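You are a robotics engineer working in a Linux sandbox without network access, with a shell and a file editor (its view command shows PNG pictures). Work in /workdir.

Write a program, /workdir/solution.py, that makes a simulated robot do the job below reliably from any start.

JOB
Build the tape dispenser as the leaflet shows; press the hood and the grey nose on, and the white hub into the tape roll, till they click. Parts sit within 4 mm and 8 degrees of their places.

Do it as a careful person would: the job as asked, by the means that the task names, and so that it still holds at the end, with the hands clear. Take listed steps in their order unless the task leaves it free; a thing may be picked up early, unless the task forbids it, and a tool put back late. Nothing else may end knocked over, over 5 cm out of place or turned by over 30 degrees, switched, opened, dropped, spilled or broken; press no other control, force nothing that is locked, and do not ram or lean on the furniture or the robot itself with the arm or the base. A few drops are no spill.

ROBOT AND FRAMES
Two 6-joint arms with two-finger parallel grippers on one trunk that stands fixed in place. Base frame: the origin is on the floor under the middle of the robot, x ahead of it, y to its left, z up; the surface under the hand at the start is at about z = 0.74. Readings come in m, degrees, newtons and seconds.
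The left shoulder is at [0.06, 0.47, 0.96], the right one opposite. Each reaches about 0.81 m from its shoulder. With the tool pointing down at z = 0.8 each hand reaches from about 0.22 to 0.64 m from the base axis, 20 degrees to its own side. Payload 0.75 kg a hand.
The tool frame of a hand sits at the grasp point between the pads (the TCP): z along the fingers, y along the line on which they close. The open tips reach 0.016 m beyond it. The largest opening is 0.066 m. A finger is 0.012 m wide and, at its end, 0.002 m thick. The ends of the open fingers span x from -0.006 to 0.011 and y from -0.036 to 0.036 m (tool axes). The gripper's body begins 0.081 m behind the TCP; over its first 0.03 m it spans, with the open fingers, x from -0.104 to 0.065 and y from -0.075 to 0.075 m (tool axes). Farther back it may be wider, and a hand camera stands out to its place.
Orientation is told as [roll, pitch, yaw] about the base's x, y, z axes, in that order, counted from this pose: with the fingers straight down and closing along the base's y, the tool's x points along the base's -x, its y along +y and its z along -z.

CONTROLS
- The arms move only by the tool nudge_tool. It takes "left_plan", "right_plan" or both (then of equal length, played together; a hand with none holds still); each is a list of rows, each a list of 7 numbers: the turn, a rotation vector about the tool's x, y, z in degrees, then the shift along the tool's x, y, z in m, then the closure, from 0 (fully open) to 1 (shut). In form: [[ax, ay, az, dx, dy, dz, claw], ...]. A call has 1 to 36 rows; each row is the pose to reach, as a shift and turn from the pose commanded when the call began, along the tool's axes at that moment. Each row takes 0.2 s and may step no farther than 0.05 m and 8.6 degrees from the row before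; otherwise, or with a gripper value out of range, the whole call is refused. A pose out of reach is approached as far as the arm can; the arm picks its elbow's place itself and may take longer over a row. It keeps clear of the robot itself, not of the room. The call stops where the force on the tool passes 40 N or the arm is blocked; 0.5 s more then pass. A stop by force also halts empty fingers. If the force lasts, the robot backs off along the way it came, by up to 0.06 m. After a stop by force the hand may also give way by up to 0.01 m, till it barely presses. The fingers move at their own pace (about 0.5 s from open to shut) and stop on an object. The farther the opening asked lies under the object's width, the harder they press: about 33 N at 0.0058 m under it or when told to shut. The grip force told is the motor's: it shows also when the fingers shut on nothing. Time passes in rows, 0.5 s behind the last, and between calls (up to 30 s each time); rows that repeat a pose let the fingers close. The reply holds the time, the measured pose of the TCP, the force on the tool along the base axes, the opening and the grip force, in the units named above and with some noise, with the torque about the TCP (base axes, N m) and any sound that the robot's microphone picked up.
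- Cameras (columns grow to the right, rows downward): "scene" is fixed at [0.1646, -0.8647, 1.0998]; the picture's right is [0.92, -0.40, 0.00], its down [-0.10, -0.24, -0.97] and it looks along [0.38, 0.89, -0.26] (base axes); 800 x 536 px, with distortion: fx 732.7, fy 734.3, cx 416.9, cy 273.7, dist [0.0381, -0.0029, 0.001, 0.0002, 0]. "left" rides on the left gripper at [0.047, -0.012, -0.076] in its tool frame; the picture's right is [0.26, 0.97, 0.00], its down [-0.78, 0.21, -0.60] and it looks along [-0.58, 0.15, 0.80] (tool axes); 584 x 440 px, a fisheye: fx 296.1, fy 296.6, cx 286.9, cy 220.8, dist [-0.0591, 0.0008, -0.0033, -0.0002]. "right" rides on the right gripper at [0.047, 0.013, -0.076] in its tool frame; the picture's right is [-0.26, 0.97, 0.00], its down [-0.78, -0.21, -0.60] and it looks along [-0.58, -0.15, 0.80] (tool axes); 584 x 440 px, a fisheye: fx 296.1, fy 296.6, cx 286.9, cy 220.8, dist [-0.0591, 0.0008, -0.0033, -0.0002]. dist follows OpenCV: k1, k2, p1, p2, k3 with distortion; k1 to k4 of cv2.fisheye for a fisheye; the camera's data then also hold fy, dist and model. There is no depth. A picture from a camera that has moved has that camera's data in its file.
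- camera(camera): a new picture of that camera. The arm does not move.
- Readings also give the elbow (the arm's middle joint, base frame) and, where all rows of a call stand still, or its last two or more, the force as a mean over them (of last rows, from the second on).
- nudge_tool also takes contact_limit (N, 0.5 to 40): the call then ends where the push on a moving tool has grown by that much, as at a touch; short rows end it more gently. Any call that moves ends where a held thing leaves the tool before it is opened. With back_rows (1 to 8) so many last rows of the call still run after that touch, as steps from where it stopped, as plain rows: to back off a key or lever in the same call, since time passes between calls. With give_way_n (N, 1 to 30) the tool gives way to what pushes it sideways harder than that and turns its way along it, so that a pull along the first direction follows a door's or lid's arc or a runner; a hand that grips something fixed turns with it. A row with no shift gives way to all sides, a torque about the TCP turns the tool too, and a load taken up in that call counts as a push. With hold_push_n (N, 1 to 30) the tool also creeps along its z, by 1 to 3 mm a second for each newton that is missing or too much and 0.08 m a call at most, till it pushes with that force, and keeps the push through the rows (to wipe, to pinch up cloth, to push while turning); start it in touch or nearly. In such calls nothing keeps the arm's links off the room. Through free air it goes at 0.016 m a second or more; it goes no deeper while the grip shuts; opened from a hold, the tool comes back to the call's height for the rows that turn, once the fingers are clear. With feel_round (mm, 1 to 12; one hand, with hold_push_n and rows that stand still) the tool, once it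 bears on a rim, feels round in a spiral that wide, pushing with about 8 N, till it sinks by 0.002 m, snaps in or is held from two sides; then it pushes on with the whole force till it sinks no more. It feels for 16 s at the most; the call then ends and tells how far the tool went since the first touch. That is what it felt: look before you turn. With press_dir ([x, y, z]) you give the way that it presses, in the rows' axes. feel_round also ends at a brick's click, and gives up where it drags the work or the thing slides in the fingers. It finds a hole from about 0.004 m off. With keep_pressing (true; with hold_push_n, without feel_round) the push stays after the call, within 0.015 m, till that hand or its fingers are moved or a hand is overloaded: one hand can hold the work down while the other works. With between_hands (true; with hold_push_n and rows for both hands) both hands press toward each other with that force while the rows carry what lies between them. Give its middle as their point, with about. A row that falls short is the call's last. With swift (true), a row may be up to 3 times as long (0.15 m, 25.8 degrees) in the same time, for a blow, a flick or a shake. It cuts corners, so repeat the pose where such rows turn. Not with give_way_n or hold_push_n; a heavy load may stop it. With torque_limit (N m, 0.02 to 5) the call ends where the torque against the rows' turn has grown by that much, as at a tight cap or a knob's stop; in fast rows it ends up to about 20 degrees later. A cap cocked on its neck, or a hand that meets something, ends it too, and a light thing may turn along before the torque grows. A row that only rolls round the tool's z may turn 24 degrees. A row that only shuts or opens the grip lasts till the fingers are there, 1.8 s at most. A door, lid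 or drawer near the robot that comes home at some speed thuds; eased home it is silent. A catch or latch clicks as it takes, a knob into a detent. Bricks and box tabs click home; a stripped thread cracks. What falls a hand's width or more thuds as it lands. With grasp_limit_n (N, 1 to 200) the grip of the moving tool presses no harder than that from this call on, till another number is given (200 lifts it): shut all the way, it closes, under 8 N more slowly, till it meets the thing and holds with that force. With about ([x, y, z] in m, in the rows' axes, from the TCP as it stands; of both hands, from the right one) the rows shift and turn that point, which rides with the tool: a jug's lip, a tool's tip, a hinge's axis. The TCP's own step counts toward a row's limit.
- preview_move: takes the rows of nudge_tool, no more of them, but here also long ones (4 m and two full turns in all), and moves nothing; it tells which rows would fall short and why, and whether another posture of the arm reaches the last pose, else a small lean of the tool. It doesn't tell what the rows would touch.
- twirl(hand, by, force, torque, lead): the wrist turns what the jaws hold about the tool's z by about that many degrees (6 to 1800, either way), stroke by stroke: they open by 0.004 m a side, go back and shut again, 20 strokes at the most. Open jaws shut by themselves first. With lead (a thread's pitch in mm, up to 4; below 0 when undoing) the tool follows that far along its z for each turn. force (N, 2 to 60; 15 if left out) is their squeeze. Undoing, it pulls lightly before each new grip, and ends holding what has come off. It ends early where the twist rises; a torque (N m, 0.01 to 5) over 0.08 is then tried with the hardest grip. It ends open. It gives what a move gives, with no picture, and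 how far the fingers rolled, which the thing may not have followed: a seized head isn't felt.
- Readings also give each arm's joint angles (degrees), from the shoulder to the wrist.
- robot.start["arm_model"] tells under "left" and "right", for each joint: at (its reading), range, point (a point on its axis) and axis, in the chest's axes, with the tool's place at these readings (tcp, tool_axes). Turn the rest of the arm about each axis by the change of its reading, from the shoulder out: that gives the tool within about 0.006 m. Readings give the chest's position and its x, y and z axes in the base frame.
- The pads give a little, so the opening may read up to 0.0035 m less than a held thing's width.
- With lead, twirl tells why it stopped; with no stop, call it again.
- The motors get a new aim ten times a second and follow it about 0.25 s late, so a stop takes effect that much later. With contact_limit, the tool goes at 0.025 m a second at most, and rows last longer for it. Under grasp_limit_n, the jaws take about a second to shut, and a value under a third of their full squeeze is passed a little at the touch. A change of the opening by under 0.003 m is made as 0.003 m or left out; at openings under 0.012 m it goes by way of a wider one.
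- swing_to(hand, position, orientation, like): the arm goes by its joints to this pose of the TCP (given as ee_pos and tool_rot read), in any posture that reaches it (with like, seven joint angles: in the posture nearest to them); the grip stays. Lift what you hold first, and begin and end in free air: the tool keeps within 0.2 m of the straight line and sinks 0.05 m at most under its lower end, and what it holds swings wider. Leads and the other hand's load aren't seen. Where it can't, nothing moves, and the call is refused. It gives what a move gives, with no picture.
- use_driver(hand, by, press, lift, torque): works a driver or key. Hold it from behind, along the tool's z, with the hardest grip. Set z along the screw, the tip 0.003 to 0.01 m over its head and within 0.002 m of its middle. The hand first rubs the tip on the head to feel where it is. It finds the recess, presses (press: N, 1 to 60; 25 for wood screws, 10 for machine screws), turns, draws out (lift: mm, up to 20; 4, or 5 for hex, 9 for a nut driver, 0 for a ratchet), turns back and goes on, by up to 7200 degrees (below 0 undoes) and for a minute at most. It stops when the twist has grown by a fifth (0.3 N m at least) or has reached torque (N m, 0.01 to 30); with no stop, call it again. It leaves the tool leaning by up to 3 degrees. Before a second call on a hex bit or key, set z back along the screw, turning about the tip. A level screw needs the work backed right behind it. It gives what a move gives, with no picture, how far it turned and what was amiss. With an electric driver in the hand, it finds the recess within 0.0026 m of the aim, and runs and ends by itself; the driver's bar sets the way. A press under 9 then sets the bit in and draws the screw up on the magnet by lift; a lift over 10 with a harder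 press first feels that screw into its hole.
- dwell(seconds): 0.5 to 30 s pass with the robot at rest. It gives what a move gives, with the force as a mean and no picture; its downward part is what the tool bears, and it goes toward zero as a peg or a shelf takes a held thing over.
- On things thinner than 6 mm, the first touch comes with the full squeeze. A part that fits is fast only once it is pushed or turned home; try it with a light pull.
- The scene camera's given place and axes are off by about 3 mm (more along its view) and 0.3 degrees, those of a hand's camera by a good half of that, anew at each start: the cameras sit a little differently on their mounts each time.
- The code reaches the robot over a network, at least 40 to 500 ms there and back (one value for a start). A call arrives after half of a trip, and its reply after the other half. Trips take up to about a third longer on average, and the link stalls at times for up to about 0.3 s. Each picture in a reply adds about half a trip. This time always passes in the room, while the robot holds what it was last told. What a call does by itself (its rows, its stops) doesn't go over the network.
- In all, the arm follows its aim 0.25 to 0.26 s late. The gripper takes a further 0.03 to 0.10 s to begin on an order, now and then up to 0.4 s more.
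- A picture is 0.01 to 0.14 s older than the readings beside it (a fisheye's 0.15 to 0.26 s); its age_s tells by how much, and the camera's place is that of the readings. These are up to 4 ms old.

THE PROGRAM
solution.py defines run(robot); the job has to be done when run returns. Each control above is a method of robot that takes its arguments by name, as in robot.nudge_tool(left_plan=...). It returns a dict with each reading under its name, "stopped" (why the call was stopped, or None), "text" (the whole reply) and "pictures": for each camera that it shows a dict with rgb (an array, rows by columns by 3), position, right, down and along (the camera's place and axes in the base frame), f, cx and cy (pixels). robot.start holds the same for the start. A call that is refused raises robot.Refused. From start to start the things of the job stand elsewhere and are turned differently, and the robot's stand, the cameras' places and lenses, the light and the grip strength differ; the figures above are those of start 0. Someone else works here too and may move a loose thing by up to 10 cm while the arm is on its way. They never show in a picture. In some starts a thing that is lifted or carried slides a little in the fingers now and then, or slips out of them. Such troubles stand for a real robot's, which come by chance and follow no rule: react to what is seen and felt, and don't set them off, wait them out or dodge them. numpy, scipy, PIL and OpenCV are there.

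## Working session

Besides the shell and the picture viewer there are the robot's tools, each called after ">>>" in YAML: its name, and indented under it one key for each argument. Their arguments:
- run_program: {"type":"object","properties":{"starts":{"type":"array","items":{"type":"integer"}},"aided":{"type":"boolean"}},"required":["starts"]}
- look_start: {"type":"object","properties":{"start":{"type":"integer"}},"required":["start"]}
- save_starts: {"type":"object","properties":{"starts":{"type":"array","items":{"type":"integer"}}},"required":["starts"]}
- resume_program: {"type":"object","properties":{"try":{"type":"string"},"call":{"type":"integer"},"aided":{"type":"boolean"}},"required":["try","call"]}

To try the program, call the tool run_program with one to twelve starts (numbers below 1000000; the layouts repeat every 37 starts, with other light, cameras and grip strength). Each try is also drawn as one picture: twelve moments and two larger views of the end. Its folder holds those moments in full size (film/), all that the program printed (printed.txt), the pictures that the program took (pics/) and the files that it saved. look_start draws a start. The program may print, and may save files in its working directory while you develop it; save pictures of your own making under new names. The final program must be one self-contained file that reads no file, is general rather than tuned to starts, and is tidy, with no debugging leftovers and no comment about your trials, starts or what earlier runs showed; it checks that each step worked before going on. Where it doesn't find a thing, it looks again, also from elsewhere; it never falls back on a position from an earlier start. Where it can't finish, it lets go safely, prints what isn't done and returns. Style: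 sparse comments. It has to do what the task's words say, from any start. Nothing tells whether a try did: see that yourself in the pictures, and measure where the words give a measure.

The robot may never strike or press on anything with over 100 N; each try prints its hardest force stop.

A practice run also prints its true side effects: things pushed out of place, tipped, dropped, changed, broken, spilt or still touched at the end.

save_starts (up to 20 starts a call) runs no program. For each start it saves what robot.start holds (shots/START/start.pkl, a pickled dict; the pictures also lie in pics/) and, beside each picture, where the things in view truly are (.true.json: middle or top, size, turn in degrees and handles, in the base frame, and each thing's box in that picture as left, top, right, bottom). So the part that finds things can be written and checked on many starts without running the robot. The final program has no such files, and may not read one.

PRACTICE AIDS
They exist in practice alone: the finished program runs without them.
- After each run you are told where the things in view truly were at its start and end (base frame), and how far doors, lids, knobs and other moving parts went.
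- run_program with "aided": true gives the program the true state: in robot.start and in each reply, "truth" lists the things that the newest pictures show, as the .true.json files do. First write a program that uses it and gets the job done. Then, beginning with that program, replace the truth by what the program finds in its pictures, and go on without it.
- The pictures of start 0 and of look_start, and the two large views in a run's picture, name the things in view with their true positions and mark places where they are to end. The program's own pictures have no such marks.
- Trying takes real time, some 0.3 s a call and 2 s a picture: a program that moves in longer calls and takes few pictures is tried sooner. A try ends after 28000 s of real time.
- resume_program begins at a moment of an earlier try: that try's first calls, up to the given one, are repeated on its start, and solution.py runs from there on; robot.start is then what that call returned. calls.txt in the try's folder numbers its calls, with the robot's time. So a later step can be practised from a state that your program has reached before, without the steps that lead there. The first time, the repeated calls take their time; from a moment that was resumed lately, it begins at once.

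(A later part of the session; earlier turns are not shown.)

View /workdir/runs/015_start1/film.png

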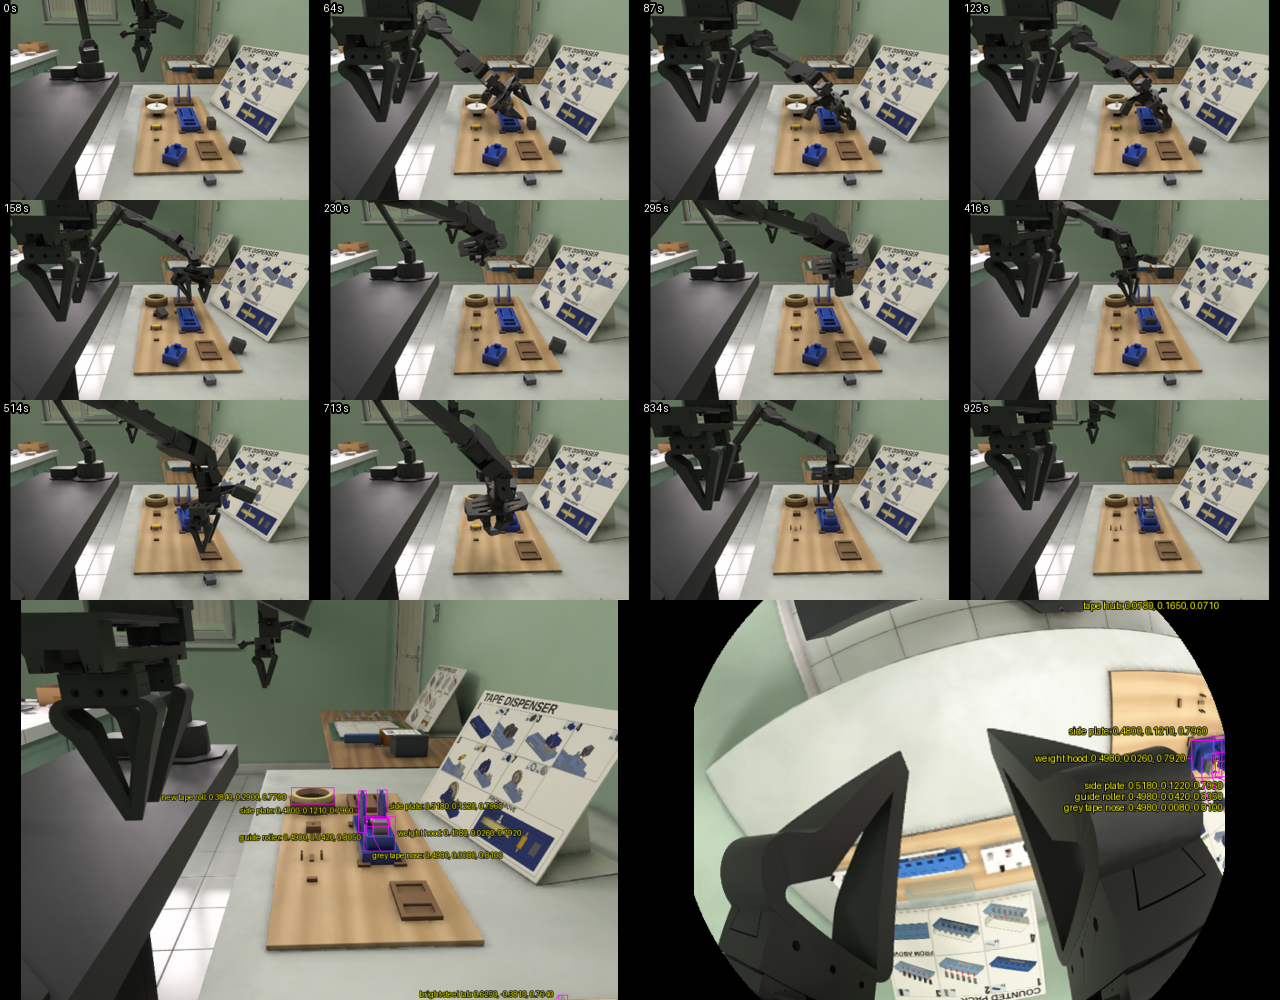

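```bash
cd /workdir && ls && wc -l src/* && cat build.sh
```

```text
__pycache__
build.sh
pics
runs
shots
solution.py
src
start0
tmp
versions
   231 src/a_geom.py
    84 src/b_models.py
   301 src/c_vision.py
    70 src/d_kin.py
   263 src/e_arm.py
   147 src/f_parts.py
   284 src/g_bench.py
   309 src/h_plan.py
   126 src/i_find.py
   323 src/j_job.py
  2138 total
#!/bin/bash
# build.sh [extra dev files appended]; without extras the lines marked "# DEV" are stripped
cd /workdir
if [ $# -eq 0 ]; then cat src/*.py | grep -v '# DEV$' > solution.py; else cat src/*.py "$@" > solution.py; fi
python3 -m py_compile solution.py && wc -l solution.py
```

```bash
cd /workdir && cat src/d_kin.py src/e_arm.py
```

```text
# ---------------------------------------------------------------- the arms' geometry

DOWN = np.diag([-1.0, 1.0, -1.0])


def about_y(a):
    c, s = np.cos(a), np.sin(a)
    return np.array([[c, 0, s], [0, 1, 0], [-s, 0, c]])


def about_z(a):
    c, s = np.cos(a), np.sin(a)
    return np.array([[c, -s, 0], [s, c, 0], [0, 0, 1]])


def read_pose(reply, side):
    return pose(reply[side + "_ee_pos"], Rotation.from_euler("xyz", reply[side + "_tool_rot"], degrees=True).as_matrix() @ DOWN)


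class Chain:
    """Waist, shoulder, elbow and a three-joint wrist, in the base frame."""

    def __init__(self, model, chest):
        joints = [0, 1, 3, 4, 5, 6]
        point = np.array(model["point"])[joints]
        self.signs = np.where(np.arange(6) % 3 == 0, np.sign(model["axis"][0][2]), 1.0)
        self.signs[5] = self.signs[0]
        self.low, self.high = np.sort(np.array(model["range"])[joints] * self.signs[:, None] * DEG, 1).T
        self.shoulder = point[1] + np.round(chest, 3)
        upper = point[2] - point[1]
        self.upper, self.fore, self.hand = (np.linalg.norm(v) for v in (upper, point[4] - point[2], model["tcp"] - point[4]))
        waist = model["at"][0] * self.signs[0] * DEG
        self.crook = np.arctan2(upper @ about_z(waist)[:, 0], upper[2]) - model["at"][1] * DEG

    def links(self, q):
        """The tool's pose, and each joint's place and axis."""
        R0 = about_z(q[0])
        elbow = self.shoulder + R0 @ about_y(q[1] + self.crook)[:, 2] * self.upper
        R2 = R0 @ about_y(q[1] + q[2])
        wrist = elbow + R2[:, 2] * self.fore
        R4 = R2 @ about_z(q[3]) @ about_y(q[4])
        tool = pose(wrist + R4[:, 2] * self.hand, R4 @ about_z(q[5]))
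        return (tool, np.array([self.shoulder, self.shoulder, elbow, wrist, wrist, wrist]),
                np.array([Z, R0[:, 1], R0[:, 1], R2[:, 2], R4[:, 1], R4[:, 2]]))

    def tool(self, q):
        return self.links(q)[0]

    def jacobian(self, q, point=None):
        tool, places, axes = self.links(q)
        return np.vstack([np.cross(axes, (tool[:3, 3] if point is None else point) - places).T, axes.T])

    def solve(self, T):
        """Joint angles for one pose or many, with the wrist bent forward; NaN out of reach."""
        x, y, z = np.moveaxis(T[..., :3, 3] - T[..., :3, 2] * self.hand - self.shoulder, -1, 0)
        bend = (x * x + y * y + z * z - self.upper ** 2 - self.fore ** 2) / (2 * self.upper * self.fore)
        bend = np.arccos(np.where(np.abs(bend) < 1, bend, np.nan))
        lean = np.arctan2(np.hypot(x, y), z) - np.arctan2(self.fore * np.sin(bend), self.upper + self.fore * np.cos(bend))
        waist = np.arctan2(y, x)
        c, s, cw, sw = (f(a)[..., None] for a in (lean + bend, waist) for f in (np.cos, np.sin))
        outward, across = cw * T[..., 0, :3] + sw * T[..., 1, :3], cw * T[..., 1, :3] - sw * T[..., 0, :3]
        under, along = c * outward - s * T[..., 2, :3], s * outward + c * T[..., 2, :3]
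        return np.stack([waist, lean - self.crook, bend + self.crook, np.arctan2(across[..., 2], under[..., 2]),
                         np.arccos(np.clip(along[..., 2], -1, 1)), np.arctan2(along[..., 1], -along[..., 0])], -1)

    def slack(self, q):
        """The least angle that is left to a joint's stop. The shoulder needs little, so its angle counts fourfold."""
        return (np.minimum(q - self.low, self.high - q) * (1, 4, 1, 1, 1, 1)).min(-1)


# ---------------------------------------------------------------- moving an arm

FULL_GAP = 0.066
LONGEST_SPAN = 0.598
# How far each joint trails its aim (degrees) when it last went down or up in angle,
# by: 1, the elbow's reach, the wrist's reach, the lever of the tool about the joint. A load adds its sag per N m.
LAG = np.array([[(-0.17, 0, 0, 0), (-1.25, -3.76, -0.79, -0.33), (-0.13, 3.85, -3.85, 1.08), (-0.2, 0, 0, -2.6), (-0.22, 0, 0, -1.1), (-0.28, 0, 0, 0)],
                [(0.17, 0, 0, 0), (0.19, -2.09, 1.45, -1.39), (0.69, 1.33, -1.33, -0.74), (0.2, 0, 0, -2.6), (0.36, 0, 0, -1.1), (0.28, 0, 0, 0)]]) * DEG
SAG = np.array([(0, -0.5, -0.1, -2, -1.7, 0), (0, -0.2, -0.1, -1.6, -1.2, 0)]) * DEG
STIFFNESS = np.array([45, 265, 227, 50, 37, 10])
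FRICTION = np.array([(0.5, 5.6, 4.4, 0, 0.3, 0), (-0.5, -2.6, -3.2, 0, -0.3, 0)])
JOINTS = np.arange(6)
WOBBLE = np.array([0.1, 0.12, 0.15, 0.25, 0.25, 0.3]) * DEG


class Trouble(Exception):
    """A step went wrong in a way that a new attempt may mend."""


class NoRoute(Trouble):
    """No hand can bring a part to its place."""


class Arm:
    """One arm. Its pictures teach it how far its joints truly stand from their readings."""

    def __init__(self, robot, side, origin):
        start = robot.start
        self.robot, self.side, self.to_work = robot, side, inv(origin)
        self.chain = Chain(start["arm_model"][side], start["chest position"])
        self.q = self.chain.solve(read_pose(start, side))
        self.way, self.bias, self.claw = np.ones(6, int), np.zeros((2, 6)), 0.0
        # The error: lasting and passing offsets of the joints, and a shift of the whole arm.
        self.error = np.zeros(15)
        self.doubt = np.diag(np.r_[np.array([1, 1.2, 1.5, 3, 2.5, 3.5]) * DEG, WOBBLE, np.full(3, 6 * MM)] ** 2)
        self.take_readings(start)
        self.aim, self.adrift = self.q.copy(), False
        self.lens = View(start["pictures"][side])
        self.told_mount = self.mount = inv(read_pose(start, side)) @ self.lens.told
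        self.held, self.balance, self.heard = None, WOOD_TINT, ""

    def take_readings(self, reply):
        q = self.chain.solve(read_pose(reply, self.side))
        rough = np.array(reply[self.side + "_joint angles"])[[0, 1, 3, 4, 5, 6]] * self.chain.signs * DEG
        q = q if np.abs(q - rough).max() < 2 * DEG else rough
        keep = np.exp(-np.abs(q - self.q).sum() / (80 * DEG) - 0.01)
        fade = np.r_[np.ones(6), np.full(6, keep), np.ones(3)]
        self.error *= fade
        self.doubt = self.doubt * np.outer(fade, fade) + np.diag(np.r_[np.zeros(6), (1 - keep ** 2) * WOBBLE ** 2, np.full(3, 0.15 * MM) ** 2])
        self.q, self.gap = q, reply[self.side + "_finger_gap"]
        self.force = self.to_work[:3, :3] @ reply.get(self.side + "_mean force", reply[self.side + "_contact_force"])

    def tool_at(self, q):
        """Where the tool truly is, in the work frame, at these readings."""
        return self.to_work @ shifted(self.chain.tool(q + self.error[:6] + self.error[6:12]), self.error[12:])

    @property
    def tool(self):
        return self.tool_at(self.q)

    @property
    def shoulder(self):
        return apply(self.to_work, self.chain.shoulder)

    @property
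    def clicked(self):
        return "snap" in self.heard or "click" in self.heard

    def solve(self, T):
        return self.chain.solve(pose(-self.error[12:]) @ inv(self.to_work) @ T) - self.error[:6] - self.error[6:12]

    def strain(self, T, ease=0):
        """How awkward one pose of the tool or each of many is; infinite where it can't be had."""
        q = self.solve(T)
        span = (self.chain.upper + self.chain.fore) * np.cos((q[..., 2] - self.chain.crook) / 2)
        slack, tilt = self.chain.slack(q), np.arccos(np.clip(-T[..., 2, 2], -1, 1))
        excess = np.stack([(span - 0.53) / 0.04, (0.33 - span) / 0.05, (40 * DEG - q[..., 4]) / (15 * DEG),
                           (20 * DEG - slack) / (10 * DEG), (np.abs(q[..., 3]) - 80 * DEG) / (30 * DEG), tilt / (70 * DEG)])
        lowest = (T[..., 2, :3] @ HAND_CORNERS.T).min(-1) + T[..., 2, 3]
        able = (span < LONGEST_SPAN + 3 * MM * ease) & (span > 0.24) & (lowest > TABLE_LEVEL + 4 * MM)
        able &= (q[..., 4] > (17 - 4 * ease) * DEG) & (slack > (6 - 3 * ease) * DEG)
        return np.where(able, (np.maximum(excess, 0) ** 2).sum(0), np.inf)

    def sensitivity(self):
        J = self.chain.jacobian(self.q + self.error[:6])
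        return np.kron(np.eye(2), self.to_work[:3, :3]) @ np.c_[J, J, np.eye(6, 3)]

    def tool_doubt(self):
        H = self.sensitivity()
        return H @ self.doubt @ H.T

    def learn(self, tool, cov):
        """Takes in a measured pose of the tool."""
        before, doubt = self.error, self.doubt
        for _ in range(3):
            H = self.sensitivity()
            gain = doubt @ H.T @ np.linalg.inv(H @ doubt @ H.T + cov)
            self.error = before + gain @ (difference(tool, self.tool, self.tool[:3, 3]) + H @ (self.error - before))
        self.doubt = doubt - gain @ H @ doubt

    def lag(self, q, way):
        tool, places, axes = self.chain.links(q)
        elbow, wrist = np.hypot(*(places[2:4] - places[0]).T[:2])
        levers = (np.cross(tool[:3, 3] - places, -Z) * axes).sum(1)
        model, sag = LAG[way, JOINTS], SAG[way, JOINTS] * (self.held.kind.load if self.held else 0)
        elbow *= np.sign((places[2] - places[0]) @ about_z(q[0])[:, 0])
        return model[:, :3] @ [1, elbow, wrist] + (model[:, 3] + sag) * levers + self.bias[way, JOINTS]

    def send(self, aims, gap=None, **options):
        """Plays joint aims as rows. Tells whether all of them ran."""
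        self.claw = self.claw if gap is None else float(np.clip(1 - gap / FULL_GAP, 0, 1))
        rows, last = [], self.aim
        for aim in aims:
            step = difference(self.chain.tool(aim), self.chain.tool(last), self.chain.tool(last)[:3, 3])
            parts = int(max(np.linalg.norm(step[:3]) / 0.047, np.linalg.norm(step[3:]) / (8.2 * DEG))) + 1
            rows += [last + (aim - last) * (k + 1) / parts for k in range(parts)]
            last = aim
        while rows:
            back = inv(self.chain.tool(self.aim))
            steps = list(itertools.takewhile(lambda T: np.trace(T[:3, :3]) > -0.7, (back @ self.chain.tool(aim) for aim in rows[:36])))
            plan = [[*(rotvec(T) / DEG).tolist(), *T[:3, 3].tolist(), self.claw] for T in steps]
            reply = self.robot.nudge_tool(**{self.side + "_plan": plan}, **options)
            self.aim, rows = rows[len(plan) - 1], rows[len(plan):]
            self.take_readings(reply)
            self.heard += str(reply.get("heard", ""))
            if reply["stopped"] or any("out of reach" in key for key in reply):
                self.aim, self.adrift = self.q.copy(), True
                return False
        return True

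    def in_turns(self, points):
        """Where the arm is so stretched that friction would read as a blow, shoulder and elbow take turns. Yields points and the idle joint."""
        for a, b in zip([self.q, *points], points):
            way, J = (b > a).astype(int), self.chain.jacobian(b)[:3]
            lifted = self.held.kind.load if self.held and way[2] else 0
            seeming = np.linalg.norm(np.linalg.lstsq(J.T, FRICTION[way, JOINTS], rcond=None)[0]) * (1 + 0.15 * lifted)
            if seeming < 31 or way[1] == way[2]:
                yield b, None
                continue
            lowering = 1 if way[1] else 2
            step = 5 * DEG if np.linalg.norm(J @ (b - a)) > 0.012 else DEG
            stairs = np.linspace(a, b, 2 + int(abs(b[2] - a[2]) / step))
            for c, d in zip(stairs, stairs[1:]):
                half, end = self.chain.tool(np.where(JOINTS == lowering, c, d)), self.chain.tool(d)
                half = self.chain.solve(pose(half[:3, 3] + (end - half)[:3, 2] * self.chain.hand, end[:3, :3]))
                yield from [(half, lowering)] * 2 + [(d, 3 - lowering)] * 2

    def aims_along(self, points):
        """Aims that take the joints through the points in spite of their friction, and each joint's last run."""
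        aims, aim, anchor, run = [], self.aim, self.q.copy(), np.zeros(6)
        for q, idle in self.in_turns(points):
            onward = (q > anchor) == self.way
            moving = (np.abs(q - anchor) > 0.06 * DEG) | (onward & (run > 0))
            run = np.where(moving, run * onward + np.abs(q - anchor), run)
            self.way = np.where(moving, q > anchor, self.way).astype(int)
            aim, anchor = np.where(moving, q + self.lag(q, self.way), aim), np.where(moving, q, anchor)
            if idle:
                side = np.full(6, self.way[3 - idle])
                aim[idle] = (anchor + 0.72 * self.lag(q, side) + 0.28 * self.lag(q, 1 - side))[idle]
            aims.append(aim)
        return aims, run

    def rows_through(self, points, speed):
        """Points a row apart along a line of joint angles, slowing down at its end."""
        points = np.array(points)
        poses = [self.chain.tool(q) for q in points]
        steps = np.array([difference(b, a, a[:3, 3]) for a, b in zip(poses, poses[1:])])
        turned = np.maximum(np.linalg.norm(steps[:, 3:], axis=1), np.abs(np.diff(points, axis=0)).max(1))
        along = np.r_[0, np.cumsum(np.maximum(np.linalg.norm(steps[:, :3], axis=1), 0.27 * turned) + 1e-9)]
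        pace = np.ones(max(1, int(np.ceil(along[-1] / (0.2 * speed)))) + 2 * (speed > 0.05))
        if speed > 0.05:
            pace[0], pace[-2:] = 0.6, (0.6, 0.25)
        marks = np.cumsum(pace) / pace.sum() * along[-1]
        return list(np.array([np.interp(marks, along, points[:, j]) for j in JOINTS]).T)

    def play(self, rows, free=True, gap=None):
        """Moves through joint angles a row apart. In free air it learns from what it falls short."""
        aims, run = self.aims_along(rows)
        if not self.send(aims, gap):
            raise Trouble(f"the {self.side} arm was stopped on its way")
        self.last_miss = difference(self.tool, self.tool_at(rows[-1]), self.tool[:3, 3])  # DEV
        MOVES.append(dict(side=self.side, goal=rows[-1], q=self.q, aim=self.aim, way=self.way, run=run, free=free, adrift=self.adrift, held=self.held and self.held.name, speed=0.025 if len(rows) > 1 and np.abs(rows[-1] - rows[-2]).max() > 0.8 * np.abs(rows[-2] - rows[-3 % len(rows)]).max() else 0.1, bias=self.bias.copy()))  # DEV
        if free:
            miss = np.clip(rows[-1] - self.q, -1.5 * DEG, 1.5 * DEG) * (run > 0.25 * DEG)
            self.bias[self.way, JOINTS] += 0.55 * miss
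            self.bias[1 - self.way, JOINTS] += 0.15 * miss

    def follow(self, points, speed=0.18, free=True, gap=None):
        self.play(self.rows_through([self.q, *points], speed), free, gap)

    def line(self, start, end):
        """Joint angles along a straight line of the tool."""
        step = difference(end, start, start[:3, 3])
        count = int(max(np.linalg.norm(step[:3]) / 0.012, np.linalg.norm(step[3:]) / (5 * DEG))) + 1
        points = self.solve(np.array([blend(start, end, k / count) for k in range(count + 1)]))
        if not (self.chain.slack(points).min() > DEG and np.abs(np.diff(points, axis=0)).max() < 40 * DEG):
            raise Trouble(f"the {self.side} arm can't reach that far")
        return list(points[1:])

    def glide(self, T, speed=0.04, free=True):
        self.follow(self.line(self.tool, T), speed, free)

    def approach(self, T, out, distance=0.016):
        """Comes slowly to a pose, each joint from its own side, so that friction acts alike every time."""
        goal, near, far = (self.solve(shifted(T, out * d)) for d in (0, 0.4 * distance, distance))
        if not self.chain.slack(np.array([goal, far])).min() > DEG:
            raise Trouble(f"the {self.side} arm can't reach that far")
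        side = np.where(far - goal > 1.2 * WOBBLE, 1, -1)
        far, near = (goal + side * np.maximum(np.abs(q - goal), least * WOBBLE) for q, least in ((far, 3.5), (near, 0.8)))
        self.play(self.rows_through([self.q, far], 0.04) + [far] + self.rows_through([far, near, goal], 0.025))

    def press(self, limit):
        """Presses straight down, harder and harder, till something clicks. Each joint takes its share, so that nothing is pushed aside."""
        slackened = self.q + (self.lag(self.q, self.way) + self.lag(self.q, 1 - self.way)) / 2
        rest, force = np.where(JOINTS == 2, slackened, self.aim), 0.0
        bend = self.chain.jacobian(self.q)[2] / -STIFFNESS
        while not self.clicked and self.force[2] < limit and force < 2.5 * limit:
            force += 3.5
            ran = self.send([rest + bend * force] * 2)
            trace('  press', force, self.force, (self.tool[:3, 3] * 1e3), self.heard)  # DEV
            if not ran:
                return
        self.send([(self.aim + rest) / 2, rest])

    def feel_round(self, force, width):
        down = -self.tool[2, :3]
        if self.send([self.aim] * 3, hold_push_n=force, press_dir=down.tolist(), feel_round=width):
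            self.aim, self.adrift = self.q + self.lag(self.q, self.way), True

    def swing(self, q):
        """Goes through free air by the robot's own joint move, which also makes the aim known again."""
        T = self.chain.tool(q)
        angles = Rotation.from_matrix(T[:3, :3] @ DOWN).as_euler("xyz", degrees=True)
        like = np.insert(q * self.chain.signs / DEG, 2, 0)
        reply = self.robot.swing_to(hand=self.side, position=T[:3, 3].tolist(), orientation=angles.tolist(), like=like.tolist())
        self.way, self.q = np.where(np.abs(q - self.aim) > DEG, q > self.q, self.way).astype(int), q
        self.take_readings(reply)
        self.aim, self.adrift = q, bool(reply["stopped"])

    def anchor(self):
        """Makes the aim known again after a stop."""
        if self.adrift:
            with contextlib.suppress(self.robot.Refused):
                self.swing(self.aim)

    def set_gap(self, gap, **options):
        self.send([self.aim] * 3, gap, **options)

    def picture(self):
        view = View(self.robot.camera(camera=self.side)["pictures"][self.side])
        return self.place_view(view)

    def place_view(self, view):
        """Gives a picture of the hand's camera its place in the work frame."""
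        q = self.chain.solve(view.told @ inv(self.told_mount))
        self.q = q if np.abs(q - self.q).max() < 5 * DEG else self.q
        view.pose, view.balance, view.arm = self.tool @ self.mount, self.balance, self
        view.hiding = fingers(self.gap, inv(self.mount))
        if self.held:
            view.hiding.append((self.held.shape, inv(self.mount) @ self.held.grip))
        return view
```

```bash
cd /workdir && cat src/j_job.py src/i_find.py
```

```text
# ---------------------------------------------------------------- handling the parts

SQUEEZE = 4.2 * MM
CARRYING = 0.12
PRESSING = 33


class Hands:
    def __init__(self, bench, planner):
        self.bench, self.planner = bench, planner

    def confirm(self, part, view, lenience=1.0):
        """Corrects a part's pose by a new picture, which has to show it about where it was taken to be."""
        fit = self.bench.fit_part(part, part.pose, [view], spread((1.5, 1.5, 0.7), (1, 1, 2)))
        trace('  confirm', round(fit.quality, 2), fit.count, fmt(difference(fit.pose, part.pose, part.middle)), 'loc', round(view.fit.quality, 2))  # DEV
        if not view.located or fit.quality * lenience < part.kind.plainness:
            part.sure = False
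            raise Trouble(f"the {part.name} is not where it was")
        part.pose = fit.pose

    def reach_for(self, arm, part, grasp, out):
        """Brings the open fingers round a part, from a little way out."""
        for attempt in range(3):
            tool = part.pose @ grasp.tool
            arm.approach(shifted(tool, out * 0.016), out)
            arm.glide(tool, 0.025)
            self.bench.look(arm)
            miss = difference(inv(tool) @ arm.tool, HERE, TIP)
            trace('  at grasp', fmt(miss))  # DEV
            if np.abs(miss[:3]).max() < (1.5 + attempt) * MM:
                return
            arm.glide(shifted(tool, out * 0.03))
        raise Trouble(f"the {arm.side} hand does not get to the {part.name}")

    def close_on(self, arm, part, grasp):
        grip = inv(arm.tool) @ part.pose
        arm.set_gap(0)
        if not grasp.least - SQUEEZE < arm.gap < grasp.width + 3 * MM:
            part.sure = part.grip is not None
            raise Trouble(f"the fingers missed the {part.name}")
        # The pads centre the part and mostly square it up.
        settling = difference(inv(grasp.tool), grip, TIP) * (0, 1, 0, 0.7, 0, 0.7)
        grip, grasp = motion(settling, TIP) @ grip, copy.copy(grasp)
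        if grasp.turn is not None:
            square = arm.gap < grasp.least + 0.5 * MM
            grip = motion(np.r_[0, 0, 0, grip[:3, :3] @ grasp.turn * (1 if square else 0.4)], TIP) @ grip
            grasp.width, grasp.turn = (grasp.least, None) if square else (arm.gap + MM, grasp.turn)
            trace('  askew', square, arm.gap)  # DEV
        part.grip, part.grasp, arm.held = grip, grasp, part

    def pick(self, arm, part, grasp):
        self.planner.make_room(arm)
        tool = part.pose @ grasp.tool
        out = way_out(tool)
        part.failed.append((arm, grasp))
        self.planner.travel(arm, shifted(tool, out * 0.045), gap=self.planner.opening(part, grasp, tool, (14, 11, 9)))
        self.confirm(part, self.bench.look(arm))
        self.reach_for(arm, part, grasp, out)
        self.close_on(arm, part, grasp)
        self.watch(arm, (1.5, 0.6, 1.5), 1 if grasp.turn is None else 5)
        arm.glide(shifted(arm.tool, Z * 0.035), 0.05)
        self.watch(arm)
        part.failed.pop()

    def watch(self, arm, shift=0.4, turn=0.3):
        """Looks where the hand is and how its part sits in it."""
        part = arm.held
        if arm.gap < part.grasp.least - SQUEEZE:
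            raise Trouble(f"the {part.name} has slipped out")
        self.bench.fit_grip(arm, self.bench.look(arm), shift, turn)
        part.pose = arm.tool @ part.grip

    def let_go(self, arm):
        part = arm.held
        part.pose, part.grip, arm.held = arm.tool @ part.grip, None, None
        arm.set_gap(self.planner.opening(part, part.grasp, arm.tool, (8, 6, 4.5)))
        arm.glide(shifted(arm.tool, way_out(arm.tool) * 0.04), free=False)

    def set_down(self, arm, place):
        part = arm.held
        self.planner.travel(arm, shifted(place, Z * 0.02) @ inv(part.grip), CARRYING)
        self.watch(arm)
        arm.approach(shifted(place, Z * 0.004) @ inv(part.grip), Z)
        arm.glide(shifted(place, Z * -MM) @ inv(part.grip), 0.02, free=False)
        self.let_go(arm)
        part.pose = level(part.pose @ inv(place)) @ place
        self.confirm(part, self.bench.look(arm))

    def hand_over(self, giver, place, taker, grasp):
        part = giver.held
        self.planner.travel(giver, place @ inv(part.grip), CARRYING)
        self.watch(giver)
        tool = part.pose @ grasp.tool
        out = -tool[:3, 2]
        self.planner.travel(taker, shifted(tool, out * 0.05), gap=grasp.opening(24))
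        for distance in (0.018, 0, None):
            view = self.bench.look(taker)
            fit = Fit([view], [(part.shape, part.pose)], self.bench.things() + view.others[:-1], spread(3, 2), part.middle, 2.5, 4)
            trace('  passing', round(fit.quality, 2), fit.count, fmt(difference(fit.move, HERE, part.middle)), 'loc', round(view.fit.quality, 2))  # DEV
            if fit.quality < 0.35:
                raise Trouble(f"the {taker.side} hand does not see the {part.name}")
            part.pose = taker.tool @ taker.mount @ inv(view.pose) @ part.kind.spun_like(fit.move @ part.pose, part.pose)
            if distance is not None:
                taker.approach(shifted(part.pose @ grasp.tool, out * distance), out)
        given = part.grasp
        self.close_on(taker, part, grasp)
        giver.held = None
        giver.set_gap(given.opening(12))
        giver.glide(shifted(giver.tool, giver.tool[:3, 2] * -0.05))
        self.watch(taker, (1.5, 0.6, 1.5), 1.5)
        self.planner.park(giver)

    def hover(self, arm, seat, over):
        """Lines the part up just above its seat."""
        part = arm.held
        for attempt in range(6):
            arm.approach(over(seat.depth + 2.5 * MM), Z)
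            self.watch(arm)
            aim, points = over(seat.depth) @ part.grip, part.shape.points
            low = apply(aim, points)[:, 2]
            foot = points[low < low.min() + 4 * MM]
            miss = (apply(part.pose, foot) - apply(part.kind.spun_like(aim, part.pose), foot))[:, :2]
            trace('  hover', fmt(seat.miss(part, part.pose)), 'foot', (np.abs(miss).max(0) * 1e3), 'servo', fmt(arm.last_miss)[:3])  # DEV
            if np.abs(miss).max() < seat.play * (1 + attempt / 4):
                return

    def sink(self, arm, seat, over):
        """Lowers the part into its seat. Tells whether it went in."""
        part = arm.held

        def height():
            trace('  sunk', fmt(seat.miss(part, arm.tool @ part.grip)), arm.force, arm.heard)  # DEV
            return seat.miss(part, arm.tool @ part.grip)[2]

        # On the rim, the play in the joints makes the part seem some mm lower than it is.
        lowest = seat.drop - 0.5 * MM
        for depth in (6.5 * MM, 9 * MM):
            arm.glide(over(max(seat.depth - depth, lowest)), 0.02, free=False)
            if height() < seat.depth - 4.7 * MM:
                arm.glide(over(lowest), 0.02, free=False)
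                break
        else:
            arm.feel_round(8, 3)
        return arm.clicked or height() < seat.drop + 3.5 * MM

    def insert(self, arm, seat, goal):
        part, local = arm.held, inv(seat.host.pose) @ shifted(goal, -Z * seat.drop)

        def over(height):
            return shifted(seat.host.pose @ local, Z * height) @ inv(part.grip)

        self.planner.travel(arm, over(seat.depth + 0.02), CARRYING)
        self.watch(arm)
        for _ in range(4):
            self.hover(arm, seat, over)
            arm.heard = ""
            if self.sink(arm, seat, over):
                break
            arm.glide(over(seat.depth + 0.018))
        else:
            raise Trouble(f"the {part.name} does not go in")
        if seat.clicks:
            arm.press(PRESSING)
        part.clicked = arm.clicked
        self.let_go(arm)
        part.pose = seat.host.pose @ local
        self.confirm(part, self.bench.look(arm), 1.35)
        trace(' seated', fmt(seat.miss(part, part.pose)), part.clicked)  # DEV

    def push(self, part):
        """Presses a part home with the shut fingers."""
        arm, tool = self.planner.poke(part)
        self.planner.make_room(arm)
        self.planner.travel(arm, shifted(tool, Z * 0.03), gap=0)
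        self.bench.look(arm)
        arm.approach(shifted(tool, Z * 0.004), Z)
        arm.heard = ""
        arm.glide(shifted(tool, Z * -MM), 0.02, free=False)
        arm.press(PRESSING + 4)
        part.clicked, part.pushes = arm.clicked, part.pushes + 1
        arm.glide(shifted(arm.tool, Z * 0.035), free=False)
        self.confirm(part, self.bench.look(arm), 1.35)

    def recover(self):
        """Gets both hands clear of whatever they are at, and notes what has been lost."""
        for arm in self.bench.arms:
            part = arm.held
            if part:
                arm.set_gap(0)
            if part and arm.gap < part.grasp.least - SQUEEZE:
                print(f"The {part.name} has fallen.")
                part.pose, part.grip, part.sure, arm.held = arm.tool @ part.grip, None, False, None
                part.pose = self.bench.dropped(part, part.pose)
            with contextlib.suppress(Trouble):
                if not arm.held and not self.planner.is_clear(arm):
                    arm.set_gap(min(FULL_GAP, arm.gap + 8 * MM))
                    arm.glide(shifted(arm.tool, way_out(arm.tool) * 0.035), free=False)
        for arm in self.bench.arms:
            with contextlib.suppress(Trouble):
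                if arm.held and not self.planner.is_clear(arm):
                    arm.glide(shifted(arm.tool, Z * 0.03), free=False)

    def stand_down(self):
        """Lays down what the hands hold, and takes them away."""
        self.recover()
        for arm in sorted(self.bench.arms, key=lambda a: a.held is not None):
            with contextlib.suppress(Trouble):
                if arm.held:
                    self.set_down(arm, self.planner.aside(arm))
            with contextlib.suppress(Trouble):
                self.planner.park(arm)


# ---------------------------------------------------------------- the job

class Job:
    def __init__(self, robot):
        self.robot, self.bench = robot, Bench(robot)
        bench, self.planner = self.bench, Planner(self.bench)
        self.finder, self.hands = Finder(bench, self.planner), Hands(bench, self.planner)
        base, hood = bench.base, bench.hood
        self.steps = [(bench.weights, [Seat(base, at(0, y, 24), 16, 1) for y in (-38, -70)]),
                      ([hood], [Seat(base, at(0, -54, 22), 20, 1, clicks=True)]),
                      ([bench.nose], [Seat(hood, at(0, -18, 38.5), 12, 0.7, clicks=True)]),
                      ([bench.roller], [Seat(hood, at(0, 16, 34.25), 10, 1.2, drop=2)]),
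                      *[([plate], [Seat(base, at(x, 42, 47), 16, 0.6)]) for plate, x in zip(bench.plates, (19, -19))],
                      ([bench.hub], [Seat(bench.roll, HERE, 14, 0.8, clicks=True)]),
                      ([bench.wheel], [Seat(base, at(0, 42, 75, QUARTER_Y), 16, 1)])]

    def settle(self, part, seat):
        """Finishes with a part that lies in its seat."""
        bench = self.bench
        if seat.clicks and not part.clicked and part.pushes < 2:
            return self.hands.push(part)
        home = seat.home(part, part.pose)
        part.pose, part.seat = level(part.pose @ inv(home)) @ home, seat
        if part is bench.hub:
            bench.wheel.pose, bench.wheel.sure = part.pose, True
            bench.parts = [p for p in bench.parts if p not in (bench.hub, bench.roll)] + [bench.wheel]
        else:
            bench.built.append(part)

    def advance(self, part, seats):
        """Takes the next step that brings a part nearer to a seat."""
        if not seats[0].host.sure:
            return self.finder.find(seats[0].host)
        if not part.sure:
            return self.finder.find(part, [seat.home(part, HERE if part.pose is None else part.pose) for seat in seats])
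        for seat in seats:
            if part.grip is None and seat.holds(part, part.pose):
                return self.settle(part, seat)
        goals = [(seat, shifted(goal, Z * seat.drop)) for seat in seats for goal in seat.goals(part)]
        legs = self.planner.route(part, [goal for _, goal in goals])
        arm, grasp, how, place = legs[0]
        if arm.held is not part:
            self.hands.pick(arm, part, grasp)
        elif how == "board":
            self.hands.set_down(arm, place)
        elif how == "air":
            self.hands.hand_over(arm, place, *legs[1][:2])
        else:
            self.hands.insert(arm, next(seat for seat, goal in goals if goal is place), place)

    def install(self, parts, seats):
        def nearness(p):
            return 9 if p.pose is None else -min(np.linalg.norm(p.middle - arm.shoulder) for arm in self.bench.arms)

        waiting = sorted((p for p in parts if not p.seat), key=nearness)
        for _ in range(30 * len(waiting)):
            part = waiting[0]
            try:
                self.advance(part, [seat for seat in seats if all(p.seat is not seat for p in parts)])
            except (Trouble, self.robot.Refused) as trouble:
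                print(f"Trying again, as {trouble}.")
                trace('TROUBLE', trouble)  # DEV
                self.hands.recover()
                if isinstance(trouble, NoRoute) and part.grip is not None:
                    self.hands.stand_down()
                elif isinstance(trouble, NoRoute):
                    part.sure, waiting = False, waiting[::-1]
            waiting = [p for p in waiting if not p.seat]
            if not waiting:
                return
        if waiting:
            raise Failure(f"the {waiting[0].name} could not be fitted")

    def review(self):
        """Looks the dispenser over. Tells whether all that shows is still in its place."""
        bench = self.bench
        views = self.finder.look_round(apply(bench.base.pose, np.array([0, -10, 60]) * MM), 0.22)
        for part in [p for p in bench.built if p.seat and p not in bench.weights]:
            fit = bench.fit_part(part, part.pose, views, spread(2, 2))
            trace(' review', part.name, round(fit.quality, 2), fit.count, fmt(part.seat.miss(part, fit.pose)))  # DEV
            if fit.count > 30 and (fit.quality < 0.7 * part.kind.plainness or not part.seat.holds(part, fit.pose)):
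                part.seat, part.sure = None, False
                bench.built.remove(part)
        return not self.left_to_do()

    def left_to_do(self):
        return [f"{'pressing home' if part.seat else 'fitting'} the {part.name}" for parts, seats in self.steps for part in parts
                if not part.seat or seats[0].clicks > part.clicked]

    def build(self):
        bench = self.bench
        self.finder.get_bearings()
        self.finder.take_stock([bench.hood, *bench.weights, bench.nose])
        for _ in range(2):
            for parts, seats in self.steps:
                self.install(parts, seats)
            if self.review():
                break


def run(robot):
    job = Job(robot)
    try:
        job.build()
    except Exception as reason:
        traceback.print_exc(file=sys.stdout)  # DEV
        print(f"Stopping, as {reason}.")
    job.hands.stand_down()
    left = job.left_to_do()
    print("Not done: " + ", ".join(left) + "." if left else "The tape dispenser is built.")
# ---------------------------------------------------------------- looking for things

CONVINCING = 0.85


class Failure(Exception):
    """The job can't go on."""


class Finder:
    def __init__(self, bench, planner):
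        self.robot, self.bench, self.planner, self.views = bench.robot, bench, planner, []

    def get_bearings(self):
        """Finds the board and the leaflet, and how each arm and its camera truly stand."""
        robot, bench = self.robot, self.bench
        scene = View(robot.start["pictures"]["scene"])
        origin = bench.find_board(scene)
        arms = [Arm(robot, side, HERE if origin is None else origin) for side in PARKED]
        hidden = origin is None
        if hidden:
            for arm in arms:
                arm.swing(arm.chain.solve(PARKED[arm.side]))
            scene = View(robot.camera(camera="scene")["pictures"]["scene"])
            origin = bench.find_board(scene)
        if origin is None:
            raise Failure("the work board is not in sight")
        bench.arms, bench.scene, self.views = arms, scene, [scene]
        bench.furniture = [(PLATFORM, inv(origin)), (NEIGHBOURS, HERE)]
        for arm in arms:
            arm.to_work = inv(origin)
        for arm in arms:
            view = arm.picture() if hidden else arm.place_view(View(robot.start["pictures"][arm.side]))
            bench.align_camera(arm, [view])
            view.pose = arm.tool @ arm.mount
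            self.views += [view] * bench.locate(arm, view)
        scene.others = bench.clutter()
        bench.find_leaflet(self.views)
        for arm in arms:
            arm.swing(arm.chain.solve(PARKED[arm.side]))

    def look_from(self, arm, tool):
        self.planner.make_room(arm)
        self.planner.travel(arm, tool, gap=FULL_GAP)
        view = self.bench.look(arm)
        return [view] * view.located

    def look_round(self, place, distance, across=None, turn=0.0):
        """Pictures of a place from two sides."""
        arm = min(self.bench.arms, key=lambda a: np.linalg.norm(a.shoulder - place))
        self.planner.make_room(arm)
        outward, views = unit((place - arm.shoulder) * (1, 1, 0)), []
        across = about_z(turn) @ (np.cross(Z, outward) if across is None else across)
        for sign in SIGNS:
            tool = self.planner.viewpoint(arm, place, distance, sign * 0.7 * across + 0.2 * outward - Z)
            views += [] if tool is None else self.look_from(arm, tool)
        return views

    def survey(self, near=None):
        """Takes picture after picture, each from where most of the table is yet unseen. Yields how much that was."""
        bench, last = self.bench, None
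        P = bench.floor_grid(20)[0]
        wanted = 0.25 + 0.75 * (BOARD.distance(P, 0.1) < 0.07)
        if near is not None:
            wanted += 10 * np.exp(-((P - near)[:, :2] ** 2).sum(1) / 0.1 ** 2)
        wanted *= np.all([shape.distance(apply(inv(T), P)) > 0 for shape, T in bench.furniture], axis=0) / wanted.sum()
        views = list(self.views)
        for _ in range(14):
            for view in views:
                wanted *= 0.3 ** bench.sight(view, P)
            options = [(*self.planner.lookout(arm, P, wanted), arm) for arm in bench.arms]
            tool, gain, last = max(options, key=lambda option: option[1] * (1.5 if option[2] is last else 1))
            if tool is None:
                return
            views = self.look_from(last, tool)
            self.views += views
            trace('survey', last.side, round(gain, 3), round(wanted.sum(), 3), len(views))  # DEV
            yield gain

    def candidates(self, part):
        fits = [self.bench.identify(part, place, self.views) for place in self.bench.suspects(part, self.views, 3)]
        trace(part.name, 'candidates', [(round(f.score, 2), round(f.quality, 2), (apply(f.pose, part.kind.middle) * 1e3).round()) for f in fits if f])  # DEV
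        return sorted((f for f in fits if f and f.score > 0.65 * CONVINCING), key=lambda f: -f.score)

    def take_stock(self, parts):
        bench = self.bench
        for gain in self.survey():
            if gain < 0.035:
                break
        for arm in bench.arms:
            bench.align_camera(arm, [view for view in self.views if view.arm is arm])
        if bench.leaflet is None:
            bench.find_leaflet(self.views)
        for part in parts:
            part.pose = next((fit.pose for fit in self.candidates(part)), None)

    def inspect(self, part, guesses=(), turn=0.0):
        """Looks at the place of a part from near by. Tells whether it is there."""
        bench, place = self.bench, part.middle
        lengthwise = part.pose[:3, 2] if part is bench.nose and abs(part.pose[2, 2]) < 0.7 else None
        views = self.look_round(place, 0.125 + part.kind.radius, lengthwise, turn)
        fit = bench.identify(part, place, views, [part.pose, *guesses])
        trace(' inspect', part.name, len(views), fit and (round(fit.score, 2), round(fit.quality, 2), fit.count, fmt(difference(fit.pose, part.pose, place))))  # DEV
        expected = fit and any(np.linalg.norm(apply(fit.pose, part.kind.middle) - apply(T, part.kind.middle)) < 3 * MM for T in (part.pose, *guesses))
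        part.sure = fit is not None and (fit.score > CONVINCING or fit.quality > (0.36 if expected else 0.55))
        part.pose = fit.pose if part.sure else None
        self.views += views
        return part.sure

    def find(self, part, guesses=()):
        """Looks for a part where it was last, then farther and farther round."""
        near, self.views, tried = None if part.pose is None else part.middle, [], []
        if near is not None and self.inspect(part, guesses):
            return
        self.views.append(self.bench.look_on())
        for _ in self.survey(near):
            for fit in self.candidates(part)[:2]:
                before = sum(np.linalg.norm(place - fit.pose[:3, 3]) < part.kind.radius for place in tried)
                if before < (3 if fit.score > CONVINCING else 1):
                    part.pose = fit.pose
                    tried.append(fit.pose[:3, 3])
                    if self.inspect(part, guesses, before * 60 * DEG):
                        return
        raise Failure(f"the {part.name} is not to be found")
```

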